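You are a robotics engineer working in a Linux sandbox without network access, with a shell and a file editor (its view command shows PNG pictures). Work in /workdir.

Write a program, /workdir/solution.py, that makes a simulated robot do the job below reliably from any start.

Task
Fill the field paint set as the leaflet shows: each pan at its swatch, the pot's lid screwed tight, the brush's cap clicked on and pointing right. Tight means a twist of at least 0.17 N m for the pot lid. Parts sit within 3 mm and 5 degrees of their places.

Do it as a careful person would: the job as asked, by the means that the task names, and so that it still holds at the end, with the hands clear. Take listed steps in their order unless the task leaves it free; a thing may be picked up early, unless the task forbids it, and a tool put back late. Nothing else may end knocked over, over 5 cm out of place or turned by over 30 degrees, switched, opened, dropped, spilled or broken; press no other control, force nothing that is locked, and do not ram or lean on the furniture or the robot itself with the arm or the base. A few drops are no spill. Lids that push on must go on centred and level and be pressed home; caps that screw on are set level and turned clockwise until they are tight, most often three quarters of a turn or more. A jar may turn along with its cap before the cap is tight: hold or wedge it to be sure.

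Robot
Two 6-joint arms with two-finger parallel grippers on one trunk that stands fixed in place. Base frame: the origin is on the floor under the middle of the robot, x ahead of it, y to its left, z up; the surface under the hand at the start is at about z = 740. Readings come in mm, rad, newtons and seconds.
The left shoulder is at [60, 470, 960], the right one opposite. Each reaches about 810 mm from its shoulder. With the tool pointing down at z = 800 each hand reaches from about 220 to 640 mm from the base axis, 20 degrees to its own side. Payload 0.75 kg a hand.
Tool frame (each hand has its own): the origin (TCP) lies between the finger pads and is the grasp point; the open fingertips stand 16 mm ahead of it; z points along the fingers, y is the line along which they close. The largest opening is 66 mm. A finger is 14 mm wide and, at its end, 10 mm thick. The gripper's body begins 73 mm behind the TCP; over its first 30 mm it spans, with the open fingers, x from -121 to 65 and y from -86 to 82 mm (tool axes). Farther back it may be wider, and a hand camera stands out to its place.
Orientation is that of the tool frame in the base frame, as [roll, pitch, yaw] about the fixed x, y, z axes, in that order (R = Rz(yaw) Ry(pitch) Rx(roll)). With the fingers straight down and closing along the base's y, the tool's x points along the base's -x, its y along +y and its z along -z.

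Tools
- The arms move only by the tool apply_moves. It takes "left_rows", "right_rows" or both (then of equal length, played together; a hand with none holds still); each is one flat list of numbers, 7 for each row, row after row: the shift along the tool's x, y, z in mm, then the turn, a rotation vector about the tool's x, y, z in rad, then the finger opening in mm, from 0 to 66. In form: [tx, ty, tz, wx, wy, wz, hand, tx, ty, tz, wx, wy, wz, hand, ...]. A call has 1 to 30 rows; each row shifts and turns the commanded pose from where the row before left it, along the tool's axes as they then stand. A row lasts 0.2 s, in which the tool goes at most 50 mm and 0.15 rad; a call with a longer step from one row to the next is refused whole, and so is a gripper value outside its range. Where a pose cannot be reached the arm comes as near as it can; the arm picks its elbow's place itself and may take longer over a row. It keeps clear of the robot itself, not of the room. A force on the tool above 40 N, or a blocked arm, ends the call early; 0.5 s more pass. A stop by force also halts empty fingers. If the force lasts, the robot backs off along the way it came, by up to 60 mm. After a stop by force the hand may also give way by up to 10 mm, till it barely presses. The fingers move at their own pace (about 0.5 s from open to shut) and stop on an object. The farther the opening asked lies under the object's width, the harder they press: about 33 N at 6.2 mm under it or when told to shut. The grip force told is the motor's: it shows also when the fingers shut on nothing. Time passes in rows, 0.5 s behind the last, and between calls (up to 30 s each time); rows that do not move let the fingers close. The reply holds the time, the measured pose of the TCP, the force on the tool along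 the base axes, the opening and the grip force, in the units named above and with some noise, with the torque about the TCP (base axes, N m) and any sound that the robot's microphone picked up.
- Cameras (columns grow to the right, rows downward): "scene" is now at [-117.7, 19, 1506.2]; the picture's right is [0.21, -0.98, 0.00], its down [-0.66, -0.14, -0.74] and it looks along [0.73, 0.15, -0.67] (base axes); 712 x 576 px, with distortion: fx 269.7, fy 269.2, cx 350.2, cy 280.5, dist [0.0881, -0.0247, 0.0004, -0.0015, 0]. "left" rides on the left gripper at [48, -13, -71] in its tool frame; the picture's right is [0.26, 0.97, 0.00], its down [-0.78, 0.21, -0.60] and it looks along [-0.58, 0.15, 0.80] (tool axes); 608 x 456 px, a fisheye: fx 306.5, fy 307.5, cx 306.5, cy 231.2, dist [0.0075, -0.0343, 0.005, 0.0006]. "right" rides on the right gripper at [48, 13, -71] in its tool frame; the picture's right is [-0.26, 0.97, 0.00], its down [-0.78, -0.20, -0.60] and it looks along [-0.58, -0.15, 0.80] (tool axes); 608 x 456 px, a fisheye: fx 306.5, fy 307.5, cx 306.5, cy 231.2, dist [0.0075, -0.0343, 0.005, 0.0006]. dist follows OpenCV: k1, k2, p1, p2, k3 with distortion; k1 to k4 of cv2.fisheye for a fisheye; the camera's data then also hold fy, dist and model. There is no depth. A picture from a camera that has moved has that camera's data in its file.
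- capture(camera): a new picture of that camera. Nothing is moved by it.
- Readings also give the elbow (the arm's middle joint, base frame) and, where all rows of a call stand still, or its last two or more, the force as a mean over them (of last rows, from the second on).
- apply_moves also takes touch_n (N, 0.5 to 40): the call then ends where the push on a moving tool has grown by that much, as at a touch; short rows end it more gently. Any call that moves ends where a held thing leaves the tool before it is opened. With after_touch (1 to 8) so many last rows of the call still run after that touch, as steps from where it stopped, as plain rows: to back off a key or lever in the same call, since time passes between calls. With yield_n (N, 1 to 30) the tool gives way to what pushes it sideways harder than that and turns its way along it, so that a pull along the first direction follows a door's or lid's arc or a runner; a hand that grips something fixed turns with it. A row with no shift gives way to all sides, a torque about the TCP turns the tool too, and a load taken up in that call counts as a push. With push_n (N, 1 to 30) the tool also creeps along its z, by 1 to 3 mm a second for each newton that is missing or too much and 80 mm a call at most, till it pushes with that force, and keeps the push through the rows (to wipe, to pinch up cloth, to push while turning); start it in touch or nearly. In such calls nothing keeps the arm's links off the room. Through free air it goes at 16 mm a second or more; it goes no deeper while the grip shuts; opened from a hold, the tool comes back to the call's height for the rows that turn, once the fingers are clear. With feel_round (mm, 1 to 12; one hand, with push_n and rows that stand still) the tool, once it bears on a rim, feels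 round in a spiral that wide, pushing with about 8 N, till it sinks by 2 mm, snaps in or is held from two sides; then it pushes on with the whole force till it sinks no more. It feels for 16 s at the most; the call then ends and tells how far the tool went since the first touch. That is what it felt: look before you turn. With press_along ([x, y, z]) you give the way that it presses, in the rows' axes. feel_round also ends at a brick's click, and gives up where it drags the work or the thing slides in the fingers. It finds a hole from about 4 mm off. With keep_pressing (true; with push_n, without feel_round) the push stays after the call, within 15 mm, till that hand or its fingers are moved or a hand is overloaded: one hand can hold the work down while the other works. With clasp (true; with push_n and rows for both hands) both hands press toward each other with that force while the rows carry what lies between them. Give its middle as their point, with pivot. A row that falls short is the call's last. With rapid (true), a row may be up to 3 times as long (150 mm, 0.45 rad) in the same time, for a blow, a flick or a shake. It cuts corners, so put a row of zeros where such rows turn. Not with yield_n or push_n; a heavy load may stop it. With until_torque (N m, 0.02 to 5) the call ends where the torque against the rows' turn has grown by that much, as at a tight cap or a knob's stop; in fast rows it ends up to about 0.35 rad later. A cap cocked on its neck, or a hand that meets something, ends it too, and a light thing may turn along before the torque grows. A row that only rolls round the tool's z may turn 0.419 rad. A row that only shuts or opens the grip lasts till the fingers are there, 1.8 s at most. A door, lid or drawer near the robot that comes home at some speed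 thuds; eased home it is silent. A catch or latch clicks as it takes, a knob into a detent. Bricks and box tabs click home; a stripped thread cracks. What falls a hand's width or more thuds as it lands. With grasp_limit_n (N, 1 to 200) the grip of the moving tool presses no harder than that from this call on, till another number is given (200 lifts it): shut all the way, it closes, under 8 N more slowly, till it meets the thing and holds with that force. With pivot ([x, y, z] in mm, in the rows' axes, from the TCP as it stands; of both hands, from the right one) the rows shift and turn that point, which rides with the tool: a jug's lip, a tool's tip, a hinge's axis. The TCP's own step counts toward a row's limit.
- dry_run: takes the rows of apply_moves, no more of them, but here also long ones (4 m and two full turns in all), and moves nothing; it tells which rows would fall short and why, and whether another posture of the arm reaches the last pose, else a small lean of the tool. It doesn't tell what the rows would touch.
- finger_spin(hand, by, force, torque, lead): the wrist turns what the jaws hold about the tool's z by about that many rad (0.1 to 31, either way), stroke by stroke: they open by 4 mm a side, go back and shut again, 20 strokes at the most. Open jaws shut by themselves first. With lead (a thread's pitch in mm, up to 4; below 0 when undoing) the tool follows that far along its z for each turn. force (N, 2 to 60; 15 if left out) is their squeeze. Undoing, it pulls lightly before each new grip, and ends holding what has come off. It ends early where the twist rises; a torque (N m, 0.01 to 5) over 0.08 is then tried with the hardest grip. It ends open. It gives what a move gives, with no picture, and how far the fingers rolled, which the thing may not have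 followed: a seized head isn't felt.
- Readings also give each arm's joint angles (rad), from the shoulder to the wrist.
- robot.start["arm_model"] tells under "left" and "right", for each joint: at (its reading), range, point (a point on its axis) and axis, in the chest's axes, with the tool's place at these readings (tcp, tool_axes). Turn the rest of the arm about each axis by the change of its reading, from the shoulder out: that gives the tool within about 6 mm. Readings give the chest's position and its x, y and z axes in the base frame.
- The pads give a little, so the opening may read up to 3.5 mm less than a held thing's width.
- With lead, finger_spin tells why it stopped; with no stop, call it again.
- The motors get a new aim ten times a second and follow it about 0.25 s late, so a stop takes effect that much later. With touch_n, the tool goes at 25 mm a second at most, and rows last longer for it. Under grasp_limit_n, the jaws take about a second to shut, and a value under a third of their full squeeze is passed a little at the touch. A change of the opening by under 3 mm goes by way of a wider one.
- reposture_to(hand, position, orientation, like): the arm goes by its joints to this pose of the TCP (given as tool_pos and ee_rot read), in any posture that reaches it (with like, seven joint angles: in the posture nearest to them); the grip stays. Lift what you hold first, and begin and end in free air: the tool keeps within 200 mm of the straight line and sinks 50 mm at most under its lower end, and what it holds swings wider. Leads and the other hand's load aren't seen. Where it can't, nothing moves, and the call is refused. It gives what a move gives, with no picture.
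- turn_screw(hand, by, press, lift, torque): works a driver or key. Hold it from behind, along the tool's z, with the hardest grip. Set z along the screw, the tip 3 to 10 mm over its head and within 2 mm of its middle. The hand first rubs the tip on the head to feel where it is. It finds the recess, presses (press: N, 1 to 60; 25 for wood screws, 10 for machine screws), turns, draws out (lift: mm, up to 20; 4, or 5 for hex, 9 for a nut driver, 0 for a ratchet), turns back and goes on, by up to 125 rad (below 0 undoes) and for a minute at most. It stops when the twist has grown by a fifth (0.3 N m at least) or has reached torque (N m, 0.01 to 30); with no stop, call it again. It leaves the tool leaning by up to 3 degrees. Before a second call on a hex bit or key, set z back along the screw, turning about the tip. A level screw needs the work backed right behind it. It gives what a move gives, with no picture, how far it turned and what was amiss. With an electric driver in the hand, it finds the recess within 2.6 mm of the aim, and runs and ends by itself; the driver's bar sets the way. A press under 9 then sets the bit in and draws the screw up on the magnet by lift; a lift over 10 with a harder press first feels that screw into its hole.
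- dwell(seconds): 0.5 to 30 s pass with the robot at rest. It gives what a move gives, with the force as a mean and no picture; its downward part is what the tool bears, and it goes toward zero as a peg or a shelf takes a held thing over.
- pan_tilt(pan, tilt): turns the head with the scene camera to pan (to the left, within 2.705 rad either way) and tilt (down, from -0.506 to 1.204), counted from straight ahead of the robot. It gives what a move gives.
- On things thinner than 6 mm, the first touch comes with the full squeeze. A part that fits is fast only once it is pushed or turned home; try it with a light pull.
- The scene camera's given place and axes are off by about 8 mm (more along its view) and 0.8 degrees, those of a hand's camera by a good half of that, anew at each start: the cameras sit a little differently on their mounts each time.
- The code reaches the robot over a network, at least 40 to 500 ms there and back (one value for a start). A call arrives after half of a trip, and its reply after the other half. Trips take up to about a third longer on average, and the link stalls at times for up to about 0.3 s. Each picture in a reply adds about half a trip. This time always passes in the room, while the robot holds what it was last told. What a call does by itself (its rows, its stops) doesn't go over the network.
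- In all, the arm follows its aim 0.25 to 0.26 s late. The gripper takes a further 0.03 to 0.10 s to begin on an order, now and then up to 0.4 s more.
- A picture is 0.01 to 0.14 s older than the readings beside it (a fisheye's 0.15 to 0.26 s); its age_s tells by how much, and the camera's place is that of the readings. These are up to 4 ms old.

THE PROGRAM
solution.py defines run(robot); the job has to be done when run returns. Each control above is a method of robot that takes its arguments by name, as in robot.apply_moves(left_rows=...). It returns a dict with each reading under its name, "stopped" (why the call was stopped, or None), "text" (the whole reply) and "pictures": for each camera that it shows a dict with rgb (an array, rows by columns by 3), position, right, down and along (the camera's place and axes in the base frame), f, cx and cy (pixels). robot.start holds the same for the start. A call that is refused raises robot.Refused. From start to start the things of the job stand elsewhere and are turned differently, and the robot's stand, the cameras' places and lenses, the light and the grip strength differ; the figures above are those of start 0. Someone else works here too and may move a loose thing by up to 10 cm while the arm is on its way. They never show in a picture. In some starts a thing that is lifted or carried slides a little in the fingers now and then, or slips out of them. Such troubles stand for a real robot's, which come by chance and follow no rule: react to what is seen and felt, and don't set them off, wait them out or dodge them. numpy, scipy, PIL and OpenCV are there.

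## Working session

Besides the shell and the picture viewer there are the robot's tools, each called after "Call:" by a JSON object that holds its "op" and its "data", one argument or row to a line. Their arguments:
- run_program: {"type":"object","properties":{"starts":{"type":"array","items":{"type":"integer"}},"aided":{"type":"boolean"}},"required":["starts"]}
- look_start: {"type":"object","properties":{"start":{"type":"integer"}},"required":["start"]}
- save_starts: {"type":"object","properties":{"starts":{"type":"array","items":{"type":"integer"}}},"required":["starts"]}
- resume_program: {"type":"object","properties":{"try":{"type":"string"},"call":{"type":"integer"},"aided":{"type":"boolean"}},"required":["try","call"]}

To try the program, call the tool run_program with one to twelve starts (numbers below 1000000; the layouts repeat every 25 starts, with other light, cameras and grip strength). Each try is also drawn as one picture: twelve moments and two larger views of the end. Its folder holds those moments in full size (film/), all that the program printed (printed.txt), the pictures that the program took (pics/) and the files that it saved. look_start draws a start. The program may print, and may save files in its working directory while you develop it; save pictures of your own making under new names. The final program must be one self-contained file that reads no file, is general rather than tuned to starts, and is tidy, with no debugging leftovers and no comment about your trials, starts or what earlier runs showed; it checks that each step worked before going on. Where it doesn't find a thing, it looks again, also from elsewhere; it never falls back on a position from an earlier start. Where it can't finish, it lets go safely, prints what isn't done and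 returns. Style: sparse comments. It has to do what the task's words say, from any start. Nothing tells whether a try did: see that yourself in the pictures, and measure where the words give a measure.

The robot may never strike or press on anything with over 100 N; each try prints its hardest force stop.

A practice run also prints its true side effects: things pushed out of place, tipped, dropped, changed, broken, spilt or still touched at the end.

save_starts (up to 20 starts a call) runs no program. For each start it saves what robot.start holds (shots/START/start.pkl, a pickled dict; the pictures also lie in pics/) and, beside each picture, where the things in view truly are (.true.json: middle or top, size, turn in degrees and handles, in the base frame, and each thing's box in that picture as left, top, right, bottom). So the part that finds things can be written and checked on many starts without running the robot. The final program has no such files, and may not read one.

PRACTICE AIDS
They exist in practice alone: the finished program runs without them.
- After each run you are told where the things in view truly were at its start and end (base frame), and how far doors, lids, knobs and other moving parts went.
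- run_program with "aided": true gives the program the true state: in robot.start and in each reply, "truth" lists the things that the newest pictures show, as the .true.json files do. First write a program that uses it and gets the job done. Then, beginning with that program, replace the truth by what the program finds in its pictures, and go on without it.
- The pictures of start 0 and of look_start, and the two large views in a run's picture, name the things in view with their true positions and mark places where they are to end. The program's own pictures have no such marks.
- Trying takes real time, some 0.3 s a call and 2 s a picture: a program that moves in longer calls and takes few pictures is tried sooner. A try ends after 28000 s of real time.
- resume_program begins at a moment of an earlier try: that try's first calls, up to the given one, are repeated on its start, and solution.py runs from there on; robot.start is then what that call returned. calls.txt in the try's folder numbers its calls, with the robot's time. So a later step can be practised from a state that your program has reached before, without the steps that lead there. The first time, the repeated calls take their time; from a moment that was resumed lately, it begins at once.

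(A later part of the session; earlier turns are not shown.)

```bash
cd /workdir/dev; wc src/*.py; cat src/g_job.py
```

```text
   97   315  2420 src/a_geometry.py
  201  1251  9962 src/b_view.py
  270  1560 13510 src/c_arm.py
  159  1058  8255 src/d_base.py
  529  3022 23325 src/e_things.py
  162  1157  9647 src/f_scene.py
  665  3539 32359 src/g_job.py
 2083 11902 99478 total


# ---------------------------------------------------------------- the job

SPOTS = grid_of(x=range(240, 661, 30), y=range(-420, 481, 30), z=[MAT_Z + 10])[:, :3]
MIDDLE = np.array([400.0, 0, MAT_Z])
# Swing, lean and roll in degrees, and distance, of the views from which an arm is calibrated.
SURVEY = [(0, 0, 0, 260), (50, 10, 10, 210), (-50, 15, -10, 210), (0, 25, 0, 170), (20, -5, -15, 190)]
INSET = 2.2
SQUEEZE = 14.0
TIGHT = 0.21
SIDE_GRIP = frame((14, 0, -6), pointing(0, np.pi / 2))
STANDOFF = frame((0, 0, -100))


class Job:
    def __init__(self, robot):
        self.arms = [Arm(robot, side) for side in ('left', 'right')]
        self.scene = Scene(self.arms)
        self.sightings, self.searches = [], -1

    # moving

    def move(self, arm, *poses, **options):
        arm.go(*poses, **options)
        if arm.stopped:
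            raise Trouble(f'the {arm.side} arm was stopped: {arm.stopped}')
        if arm.load and not arm.holding:
            raise Trouble(f'the {arm.load.name} slipped from the hand')

    def way_to(self, arm, goal):
        """Up, across at the least height at which hand and load are clear, and down."""
        start, best = arm.pose, (-np.inf, [])
        for height in max(start[2, 3], goal[2, 3]) + np.arange(0, 121, 15):
            up, over = (raised(pose, height - pose[2, 3]) for pose in (start, goal))
            q = arm.postures(up)[0] if height > start[2, 3] + 1 else arm.q + arm.offset
            if np.isnan(q).any() or not arm.reaches(over):
                continue
            hands = arm.chain.pose(arm.path(q, over, 12))
            points = [hand_points(hands, max(arm.width, arm.opening))]
            if arm.load:
                points.append(np.array([carry(hand @ arm.load.held, arm.load.hull) for hand in hands]))
            clear = min(12, self.scene.clearances(np.hstack(points).reshape(-1, 3)).min())
            if clear > best[0] + 1:
                best = clear, [pose for pose, end in ((up, start), (over, goal)) if pose[2, 3] > end[2, 3] + 4]
            if clear == 12:
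                break
        return best[1] + [goal]

    def travel(self, arm, goal, alone=True):
        if alone:
            self.park(self.other(arm))
        self.move(arm, *self.way_to(arm, goal), pace=24 if arm.load else 36, rest=2)

    def other(self, arm):
        return self.arms[arm is self.arms[0]]

    def park(self, arm):
        if not alike(arm.pose, arm.home, 40, 0.3):
            self.move(arm, *self.way_to(arm, arm.home), rest=0)

    def aim(self, arm, pose, sideways, upward=3.0):
        """Comes down to a pose, and again if it is missed by more than is allowed."""
        for attempt in range(5):
            self.move(arm, *[raised(pose, 6)] * (attempt > 0), pose, pace=8)
            miss = (arm.pose[:3, 3] - pose[:3, 3]) / (1 + 0.1 * attempt)
            say('    aim', arm.pose[:3, 3] - pose[:3, 3], rotvec(arm.pose @ inv(pose)) / DEG)  #dev
            if norm(miss[:2]) < sideways and abs(miss[2]) < upward:
                break

    # looking

    def look(self, arm):
        view = arm.look()
        if arm.load:
            self.see_load(view)
        return view

    def lookouts(self, arms, near, earlier=()):
        """Views of the table, outward from a point, till all of it has been shown."""
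        self.searches += 1
        swing, spots, last = (0, 40 * DEG, -40 * DEG)[self.searches % 3], SPOTS, None
        for view in earlier:
            spots = spots[~view.shows(spots)]
        while len(spots):
            gain = (norm(spots[:, None] - spots, axis=2) < 100).sum(1)
            worth = np.array([np.log(gain) - norm(spots - near, axis=1) / 150 + 0.7 * (arm is last)
                              - np.maximum(0, -spots[:, 1] * arm.outward / 40) for arm in arms])
            which, best = np.unravel_index(worth.argmax(), worth.shape)
            if gain.max() < 5:
                return
            last, spot = arms[which], spots[best]
            spots = spots[norm(spots - spot, axis=1) > 45]
            pose = last.viewpoint(spot, 230, swing)
            if pose is not None:
                self.travel(last, pose)
                view = self.look(last)
                spots = spots[~view.shows(spots)] if len(spots) else spots
                yield view

    def calibrate(self, arm, album):
        """Learns how the arm and its camera truly stand from several views of the base, which go into the album."""
        views = []
        for swing, lean, roll, distance in SURVEY:
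            point = self.scene.base[:3, 3] + (0, 20 * arm.outward, 0)
            pose = arm.viewpoint(point, distance, swing * arm.outward * DEG, lean * DEG, roll * arm.outward * DEG)
            if pose is not None:
                self.travel(arm, pose)
                views.append(arm.look())
        if len(views) < 3:
            return False
        album += views
        arm.find_fingers(views)
        fits = [(view, find_base(view, self.scene.base)) for view in (arm.view(v.picture, v.q, v.width) for v in views)]
        fresh = [(arm, view.q, inv(view.pose) @ fit.pose) for view, fit in fits if fit]
        self.sightings += fresh
        if len(fresh) < 3:
            return False
        calibrate(self.arms, self.sightings)
        say('calib', len(fresh), arm.offset / DEG)  #dev
        self.scene.base = arm.chain.pose(fresh[-1][1] + arm.offset) @ arm.mount @ fresh[-1][2]
        return True

    def set_up(self):
        scene, views = self.scene, []
        for arm in self.arms:
            for _ in range(3):
                if scene.base is None:
                    self.seek_base([arm])
                if self.calibrate(arm, views):
                    break
                scene.base = None
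            else:
                raise Trouble(f'the {arm.side} arm could not be calibrated')
        views = [view.arm.view(view.picture, view.q, view.width) for view in views]
        for view in chain(views, self.lookouts(self.arms, MIDDLE, views)):
            self.notice(view, [thing for thing in scene.things if thing.seen_from > 220])
            say('missing', [t.name for t in scene.things if t.pose is None])  #dev
            if all(thing.pose is not None for thing in scene.things):
                break
        scene.note_furniture()

    def see_base(self, view):
        scene = self.scene
        guess = None if scene.base is None else flat(*scene.base[:2, 3], BASE_Z, yaw_of(scene.base))
        fit = find_base(view, guess, [thing for thing in scene.standing() if thing.placed])
        if fit:
            say('    base', fit.pose[:3, 3], yaw_of(fit.pose) / DEG, tilt_of(fit.pose) / DEG, float(fit.share), fit.support)  #dev
            scene.move_base(fit.pose)
        return fit is not None

    def seek_base(self, arms):
        near = MIDDLE if self.scene.base is None else self.scene.base[:3, 3]
        if not any(self.see_base(view) for view in self.lookouts(arms, near)):
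            raise Trouble('the base was not found')

    def notice(self, view, things):
        """Looks for loose things; a nearer sighting, or one elsewhere, replaces the last."""
        scene = self.scene
        for thing in sorted(things, key=lambda thing: thing is scene.eraser):
            fit = None if thing.placed else thing.find(view, scene.base)
            if fit and not scene.covered(thing, fit.pose):
                if norm(view.eye - fit.pose[:3, 3]) < thing.seen_from or apart(fit.pose, thing.pose) > 25:
                    thing.update(fit.pose, view)

    def spot(self, view, thing):
        """Finds a thing where it was, or else anywhere in the picture."""
        fit = thing.settle(view, thing.pose, self.scene.base, thing.pose[2, 3] - thing.size[2] / 2)
        say('    spot', thing.name, fit.pose[:3, 3], yaw_of(fit.pose) / DEG, tilt_of(fit.pose) / DEG, float(fit.share), float(fit.seen))  #dev
        if thing.accepts(view, fit) or fit.share > 0.85 and fit.seen > 0.7 and alike(fit.pose, thing.pose, 8, np.pi):
            thing.update(fit.pose, view)
        else:
            thing.lose()
            self.notice(view, [thing])

    def seek(self, thing):
        say('  seek', thing.name)  #dev
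        for view in self.lookouts(self.arms, MIDDLE if thing.last_seen is None else thing.last_seen):
            self.see_base(view)
            self.notice(view, [thing])
            if thing.pose is not None:
                return
        raise Trouble(f'the {thing.name} was not found')

    def see_load(self, view, *guesses):
        """Finds how the hand holds its load, and blanks the load out of the view."""
        thing = view.arm.load
        fit = max((thing.fit_in_hand(view, held) for held in guesses or [thing.held]), key=lambda fit: fit.quality)
        step = inv(view.hand) @ fit.pose @ inv(thing.held)  #dev
        say('    held', step[:3, 3], rotvec(step) / DEG, float(fit.share), float(fit.seen), view.call)  #dev
        note('held', name=thing.name, pose=fit.pose, prior=view.hand @ thing.held)  #dev
        if fit.share < 0.55:
            raise Trouble(f'the {thing.name} was not made out in the hand')
        thing.held = inv(view.hand) @ fit.pose
        view.free = view.without([carry(fit.pose, thing.solid)], 4)

    def sits(self, view, thing):
        """Whether the picture shows the thing in its place."""
        seat = self.scene.base @ thing.seat
        fit = max((thing.fit(view, seat @ outcome, thing.leeway, (5, 4, 3, 2, 2)) for outcome in thing.outcomes()), key=lambda fit: fit.quality)
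        off = inv(seat) @ fit.pose
        say('  sits', thing.name, off[:3, 3], rotvec(off) / DEG, float(fit.share), float(fit.seen), view.call)  #dev
        note('sits', name=thing.name, pose=fit.pose, prior=seat)  #dev
        thing.pose, thing.last_seen = fit.pose, fit.pose[:3, 3]
        thing.placed = fit.share > thing.clarity and fit.seen > 0.4 and thing.fits_in(off)
        return thing.placed

    # handling

    def hover_over(self, thing):
        """Brings a hand over a thing, till a look from there changes nothing in the plan."""
        scene, looked = self.scene, None
        for _ in range(6):
            if thing.pose is None:
                self.seek(thing)
            if thing is scene.cap and not thing.mouth_seen:
                self.find_mouth()
            cost, arm, grip, rest = scene.plan(thing)
            say('  plan', thing.name, arm.side, cost, 'lean', slant(grip) / DEG, 'skew', thing.skew(grip), rest if rest is None else rest[:2, 3])  #dev
            hover = raised(thing.pose @ grip, HOVER)
            if arm is looked and alike(arm.pose, hover, 14, 0.17):
                return arm, grip, rest
            arm.opening = OPEN
            self.travel(arm, hover)
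            view = arm.look()
            if on_base(scene.base, thing.pose):
                self.see_base(view)
            self.spot(view, thing)
            self.notice(view, [other for other in scene.pans if other is not thing])
            looked = None if thing.pose is None else arm
        raise Trouble(f'the {thing.name} was not seen at rest')

    def take(self, arm, thing, grip):
        goal, width = thing.pose @ grip, thing.widths(grip)
        arm.opening = min(OPEN, thing.spans(grip) + PLAY)
        self.move(arm, raised(goal, thing.size[2] - thing.bite + 8), pace=14, rest=0)
        self.move(arm, goal, pace=6, touching=True)
        if arm.pose[2, 3] < goal[2, 3] + 5 and (apart(arm.pose, goal) > 2 or abs(arm.pose[2, 3] - goal[2, 3]) > 1.3):
            self.move(arm, raised(goal, 6), pace=8, rest=0)
            self.aim(arm, goal, 2, 1.3)
        say('    at grip', (inv(goal) @ arm.pose)[:3, 3], arm.pose[2, 3] - goal[2, 3], arm.force)  #dev
        if arm.pose[2, 3] > goal[2, 3] + 3:
            raise Trouble(f'the fingers did not get down beside the {thing.name}')
        arm.grip(width - SQUEEZE)
        say('    width', arm.width, float(width))  #dev
        if not width - thing.give < arm.width < thing.spans(grip) + 2:
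            raise Trouble(f'the fingers did not close on the {thing.name}')
        found = inv(arm.pose) @ thing.pose
        arm.load, thing.held, thing.placed = thing, thing.squared(found), False
        self.move(arm, raised(arm.pose, 25), pace=12, rest=2)
        self.see_load(arm.look(), thing.held, *[found] * int(thing.skew(grip) > 0.1))

    def release(self, arm):
        """Opens the fingers a little, lifts them clear and opens them wide."""
        thing, arm.load = arm.load, None
        opening = thing.widths(inv(thing.held)) + thing.let_go
        thing.pose, thing.held = arm.pose @ thing.held, None
        arm.grip(max(opening, arm.width + thing.let_go))
        self.move(arm, raised(arm.pose, thing.size[2] - thing.bite + 8), pace=10, rest=0)
        arm.opening = OPEN
        self.move(arm, raised(arm.pose, 20), rest=2)

    def set_down(self, arm, rest=None):
        thing = arm.load
        grip = inv(thing.held)
        if rest is None or self.scene.taking(arm, thing, rest, grip[None])[0] > 30:
            rest = min((self.scene.stopover(thing, arm, grip[None], np.zeros(1), second) for second in self.arms), key=lambda o: o[0])[2]
        if rest is None:
            rest = thing.pose
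        say('  set down', thing.name, rest[:3, 3], yaw_of(rest) / DEG)  #dev
        self.travel(arm, raised(rest @ grip, HOVER))
        self.move(arm, raised(rest @ grip, 3), pace=10)
        self.move(arm, raised(rest @ grip, -0.5), pace=3, touching=True)
        self.release(arm)
        thing.pose = rest
        self.spot(arm.look(), thing)

    def line_up(self, arm):
        """Brings the load over its place, till a look from there changes nothing. Gives its way in, or None."""
        scene, thing, looked = self.scene, arm.load, False
        for _ in range(5):
            costs, choices = scene.seating(arm, thing, inv(thing.held)[None], from_here=True)
            if costs[0] > HOPELESS / 2:
                break
            thing.turned, way = choices[0]
            hover = self.hand_for(thing, thing.waiting(way))
            if looked and alike(arm.pose, hover, 10, 0.15):
                return way
            self.travel(arm, hover)
            looked = self.see_base(self.look(arm))
            if not looked:
                self.seek_base([arm])
        return None

    def hand_for(self, thing, pose):
        """The hand's pose that gives its load this pose in the base."""
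        return self.scene.base @ pose @ thing.turned @ inv(thing.held)

    def load_pose(self, arm):
        return inv(self.scene.base) @ arm.pose @ arm.load.held @ inv(arm.load.turned)

    def headroom(self, hand, opening):
        """How far the hand's lowest point is above the base's top."""
        return carry(inv(self.scene.base), hand_points(hand[None], opening)[0])[:, 2].min()
< truncated lines 314-368 >
...s and slides it over them."""
        cap = arm.load
        entry = cap.entry()
        self.aim(arm, self.hand_for(cap, raised(entry, 8)), 1.2)
        self.move(arm, self.hand_for(cap, raised(entry, -0.5)), pace=3, touching=True)
        say('    entry', self.load_pose(arm)[:3, 3] - entry[:3, 3], arm.force, self.tru(arm, 'brush', 'base'))  #dev
        self.move(arm, self.hand_for(cap, cap.arrival(way)), pace=3, touching=True)
        say('    slid', self.load_pose(arm)[:3, 3] - cap.arrival(way)[:3, 3], arm.force, self.tru(arm, 'brush', 'base'))  #dev
        self.release(arm)

    def tru(self, arm, *names):  #dev
        T = arm.reply.get('truth') or []; T = T['things'] if isinstance(T, dict) else T  #dev
        return ' | '.join(f"{t['name'].split()[-1]} {t['centre']} y{t['yaw']:.0f} t{t['tilt']}" for t in T if any(n in t['name'] for n in names))  #dev

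    def inspect(self, arm, thing):
        """Looks from where the hand is for the base, and for the thing in its place."""
        view = arm.look()
        view.free, free = view.without([carry(thing.pose, thing.solid)], 4), view.free
        found = self.see_base(view)
        view.free = free
        return self.sits(view, thing) and found

    def over_lid(self, arm):
        """Looks at the lid from above with the wrist wound back. Gives the pose that grips it."""
        lid = self.scene.lid

        def grip():
            return arm.wound_back(flat(*lid.pose[:3, 3]) @ lid.grip(0))

        arm.opening = OPEN
        for _ in range(3):
            self.travel(arm, raised(grip(), 30))
            if self.inspect(arm, lid) and apart(arm.pose, grip()) < 10:
                return grip()
        raise Trouble('the lid was not seen on the pot')

    def heard(self, arm):  #dev
        return arm.reply.get('heard', '')  #dev

    def run_down(self):
        """Turns the lid down its thread stroke by stroke, pressing the pot lightly into its hollow."""
        scene, lid = self.scene, self.scene.lid
        arm = min(self.arms, key=lambda arm: scene.seating(arm, lid, lid.grip(0)[None])[0][0])
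        met = False
        for _ in range(5):
            grip = self.over_lid(arm)
            height = carry(inv(scene.base @ lid.seat), lid.pose[:3, 3])[2]
            say('   height', height)  #dev
            if height < 0.7 + met:
                lid.fast = True
                return
            arm.opening = lid.size[0] + PLAY
            self.move(arm, raised(grip, 12), pace=12, rest=0)
            self.aim(arm, grip, 1.2, 1.3)
            arm.grip(lid.size[0] - SQUEEZE)
            if not arm.holding:
                raise Trouble('the fingers did not close on the lid')
            arm.roll(0, 1, rest=4, push_n=10, keep_pressing=True)
            arm.roll(2 * WRIST_TURN, 0.2, until_torque=0.1, push_n=10)
            say('    twist', arm.force, arm.moment, self.tru(arm, 'pot'))  #dev
            met = bool(arm.stopped)
            if met and 'torque' not in arm.stopped:
                raise Trouble(f'the {arm.side} arm was stopped: {arm.stopped}')
            self.move(arm, arm.pose, touching=True)
            arm.grip(lid.size[0] + PLAY)
            self.move(arm, raised(arm.pose, 20), pace=10, rest=0)

    def meeting(self, arm, holder):
        """The pose, aslant, in which one hand can hold the pot's side while the other turns the lid."""
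        poses = np.array([frame((x, y, z), turn(UP * (aside - 90 * holder.outward) * DEG) @ turn((0, 45 * DEG, 0)))
                          for x, y, z, aside in product((350, 410, 470), range(-80, 81, 40), (830, 860), (-15, 0, 15))])
        costs = sum(self.scene.effort(who, poses @ grip, OPEN)
                    for who, grip in ((holder, SIDE_GRIP), (holder, SIDE_GRIP @ STANDOFF), (arm, arm.load.grip(0))))
        say('  meeting', poses[costs.argmin()][:3, 3], costs.min())  #dev
        return poses[costs.argmin()]

    def tighten(self, arm):
        """The other hand holds the pot's body while this one twists the lid tight."""
        pot, holder = arm.load, self.other(arm)
        meeting = self.meeting(arm, holder)
        starts = np.array([meeting @ flat(0, 0, 0, heading * DEG) @ pot.grip(0) for heading in (120, 90, 60, 30)])
        self.travel(arm, starts[np.nanargmax(arm.room_to_roll(starts))])
        self.look(arm)
        grip = frame((arm.pose @ pot.held)[:3, 3], meeting[:3, :3]) @ SIDE_GRIP
        holder.opening = OPEN
        self.travel(holder, grip @ STANDOFF, alone=False)
        try:
            self.move(holder, grip @ frame((0, 0, -42)), pace=16, rest=0)
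            self.move(holder, grip, pace=8)
            holder.grip(pot.size[0] - SQUEEZE)
            say('    holder', (inv(grip) @ holder.pose)[:3, 3], holder.width, holder.force, self.tru(holder, 'pot'))  #dev
            if not pot.size[0] - Pot.give < holder.width < pot.size[0] + 1:
                raise Trouble('the fingers did not close on the pot')
            twists = [0.0, 0.0]
            while len(twists) < 16 and not pot.fast:
                arm.roll(0.14, 0.08, rest=2)
                twists.append(-arm.pose[:3, 2] @ arm.moment)
                say('    wring', twists[-1], arm.reply[arm.side + '_gripper_force'], arm.reply[holder.side + '_gripper_force'], arm.reply[holder.side + '_gripper_width'], self.tru(arm, 'pot'), self.heard(arm))  #dev
                if arm.stopped:
                    raise Trouble(f'the {arm.side} arm was stopped: {arm.stopped}')
                pot.fast = np.mean(twists[-3:]) > TIGHT
        finally:
            holder.grip(OPEN)
            holder.go(grip @ STANDOFF, pace=16)

    def hold_base(self, arm):
        """Presses the base onto the mat with shut fingers, behind the groove's closed end."""
        scene = self.scene
        holds = np.array([frame((x, GROOVE_Y + 2, 0), pointing(heading, lean))
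                          for x, heading, lean in product((-98, -80), np.arange(16) * np.pi / 8, (0, 10 * DEG))])
        crowding = np.exp((hand_points(holds, 0)[..., 0].max(1) + 25) / 8)
        hold = scene.base @ holds[(scene.effort(arm, raised(scene.base, 12) @ holds, 0) + crowding).argmin()]
        arm.opening = 0.0
        self.travel(arm, raised(hold, 30))
        self.move(arm, raised(hold, 4), pace=8, rest=0)
        self.move(arm, raised(hold, -9), pace=3, touching=True)
        say('    hold', carry(inv(scene.base), arm.pose[:3, 3]), arm.force, self.tru(arm, 'base'))  #dev
        if abs(self.headroom(arm.pose, 0)) > 4:
            raise Trouble('the base could not be held')

    def click_on(self):
        """One hand holds the base while the other pushes the cap along the groove till it snaps."""
        scene, cap = self.scene, self.scene.cap

        def behind(x, y=0.0, z=0.0):
            """Shut fingers just above the base and behind the cap, when that is x from its place."""
            return scene.base @ cap.seat @ frame((cap.size[0] / 2 + 7 + x, y, z + 1), pointing(np.pi, 10 * DEG))

        arm = min(self.arms, key=lambda arm: scene.effort(arm, np.array([behind(40, 0, 20), behind(-15, 0, 20)]), 0).sum())
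        holder = self.other(arm)
        self.hold_base(holder)
        arm.opening = OPEN
        self.travel(arm, behind(36, 0, 35), alone=False)
        if not self.inspect(arm, cap):
            raise Trouble('the cap was not seen in the groove')
        gap = carry(inv(scene.base @ cap.seat), cap.pose[:3, 3])[0]
        arm.opening = 0.0
        self.move(arm, behind(gap + 9, 0, 15), pace=10, rest=0)
        self.aim(arm, behind(gap + 9), 1.5, 1.0)
        trim, arm.sounds = np.zeros(2), ''
        for x in [x for x in (16, 8) if x < gap + 9] + list(range(3, -24, -2)):
            self.move(arm, behind(x, *trim), pace=3, touching=True)
            off = (arm.pose - behind(0))[:3, 3] @ scene.base[:3, :3]
            say('    push', x, off, trim, arm.force @ scene.base[:3, :3], self.tru(arm, 'brush', 'base'), arm.sounds)  #dev
            trim = np.clip(trim - 0.6 * off[1:], -6, 6)
            if 'snap' in arm.sounds or norm(arm.force) > 31:
                break
        self.move(arm, behind(off[0] + 12), behind(off[0] + 20, 0, 35), pace=8, rest=0)
        cap.fast = 'snap' in arm.sounds
        self.move(holder, raised(holder.pose, 30), pace=10)
        arm.opening = holder.opening = OPEN
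        if not cap.fast:
            raise Trouble('the cap did not snap on')

    def look_closely(self, point, angles):
        """A near view of a point, by the arm and from the heading and lean that come easiest."""
        options = []
        for arm in self.arms:
            poses = np.array([arm.facing(point, distance, pointing(*angle)) for angle, distance in product(angles, (135, 150))])
            costs = self.scene.effort(arm, poses, OPEN) + arm.detour(poses) + [0, 0.5] * len(angles)
            options.append((costs.min(), arm, poses[costs.argmin()]))
        cost, arm, pose = min(options, key=lambda option: option[0])
        if cost > HOPELESS:
            raise Trouble(f'no hand can look closely at {point.round()}')
        arm.opening = OPEN
        self.travel(arm, pose)
        return arm.look()

    def find_mouth(self):
        """Looks at the cap along its length to tell its mouth from its shut end."""
        cap = self.scene.cap
        for _ in range(3):
            if cap.pose is None:
                self.seek(cap)
            headings = [yaw_of(cap.pose) + end + aside for end, aside in product((0, np.pi), (0, -0.3, 0.3))]
            view = self.look_closely(cap.pose[:3, 3], [(heading, 30 * DEG) for heading in headings])
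            self.spot(view, cap)
            toward = None if cap.pose is None else unit(carry(inv(cap.pose), view.eye))[0]
            if toward is not None and abs(toward) > 0.5:
                if cap.shows_mouth(view, np.sign(toward)) == (toward > 0):
                    cap.pose = cap.pose @ flat(0, 0, 0, np.pi)
                cap.mouth_seen = True
                return
        raise Trouble("the cap's mouth was not made out")

    def bring(self, thing):
        """One go at a thing: it ends in its place, or lies where it is easier to take."""
        scene = self.scene
        arm, grip, rest = self.hover_over(thing)
        self.take(arm, thing, grip)
        if isinstance(thing, ShutPot) and not thing.fast:
            self.tighten(arm)
        put = {scene.lid: self.cover, scene.brush: self.lay, scene.cap: self.slide_on}.get(thing, self.insert)
        for _ in range(3 * (rest is None)):
            way = self.line_up(arm)
            if way is None:
                thing.misses[arm.side] += 1
                break
            put(arm, way)
            if not arm.load:
                self.inspect(arm, thing)
                return
        self.set_down(arm, rest)

    def recover(self):
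        """Frees both hands and lifts them clear."""
        for arm in self.arms:
            thing = arm.load
            if thing and arm.holding:
                try:
                    self.move(arm, raised(arm.pose, 20), pace=10)
                    self.set_down(arm)
                except Trouble as trouble:
                    say('  recover', trouble)  #dev
            if arm.load:
                thing.last_seen, arm.load = arm.pose[:3, 3], None
                thing.lose()
            if arm.pose[2, 3] < BASE_Z + 50:
                arm.grip(arm.width + 6)
                arm.go(raised(arm.pose, 35), pace=12)
            arm.opening = OPEN

    def place(self, thing):
        fasten = {self.scene.lid: self.run_down, self.scene.cap: self.click_on}.get(thing)
        for _ in range(8):
            if thing.done:
                break
            say('==', thing.name)  #dev
            try:
                if thing.placed and fasten:
                    fasten()
                else:
                    self.bring(thing)
            except Trouble as trouble:
                say('  TROUBLE', trouble)  #dev
                thing.trouble = trouble
                self.recover()
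        return thing.done

    def fill(self):
        """Puts in, in the leaflet's order, whatever is not yet in."""
        scene = self.scene
        for thing in scene.pans + [scene.eraser, scene.plate]:
            self.place(thing)
        if self.place(scene.pot) and scene.lid in scene.things and self.place(scene.lid):
            scene.pot = scene.join(scene.pot, ShutPot())
            self.place(scene.pot)
        if self.place(scene.brush) and scene.cap in scene.things and self.place(scene.cap):
            scene.brush = scene.join(scene.brush, CappedBrush())

    def check(self):
        """Looks the set over from near by; what is not seen in its place from any of three sides counts as out."""
        scene = self.scene
        doubtful = [thing for thing in scene.things if thing.placed]
        while doubtful:
            thing = doubtful[0]
            for heading in (0, 55, -55):
                group = [other.pose[:3, 3] for other in doubtful if apart(other.pose, thing.pose) < (10 if heading else 75)]
                angles = [((heading + aside) * DEG, lean * DEG) for aside, lean in product((0, 20, -20), (0, 12, 24, 36))]
                view = self.look_closely(np.mean(group, 0), angles)
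                if self.see_base(view):
                    doubtful = [other for other in doubtful if not self.confirms(view, other)]
                else:
                    self.seek_base([view.arm])
                if thing not in doubtful:
                    break
            else:
                thing.placed = False
                doubtful.remove(thing)

    def confirms(self, view, thing):
        free, pose = view.free, thing.pose
        if norm(view.eye - pose[:3, 3]) > 168:
            return False
        tall = [other for other in self.scene.standing(thing) if other.size[2] > 20 and apart(other.pose, pose) > 10]
        view.free = view.without([carry(other.pose, other.solid) for other in tall])
        sits = self.sits(view, thing)
        view.free, thing.placed, thing.pose = free, True, thing.pose if sits else pose
        return sits

    def withdraw(self):
        self.recover()
        for arm in self.arms:
            try:
                self.park(arm)
            except Trouble as trouble:
                print(trouble)


def run(robot):
    job = Job(robot)
    try:
        job.set_up()
        for _ in range(3):
            job.fill()
            if any(thing.placed for thing in job.scene.things):
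                job.check()
            if all(thing.done for thing in job.scene.things):
                break
    except Trouble as trouble:
        print(trouble)
    job.withdraw()
    undone = [thing for thing in job.scene.things if not thing.done]
    for thing in undone:
        print(f'Not done: the {thing.name} is not {thing.fastening if thing.placed else "in its place"}.', thing.trouble or '')
    if not undone:
        print('The paint set is filled.')
```

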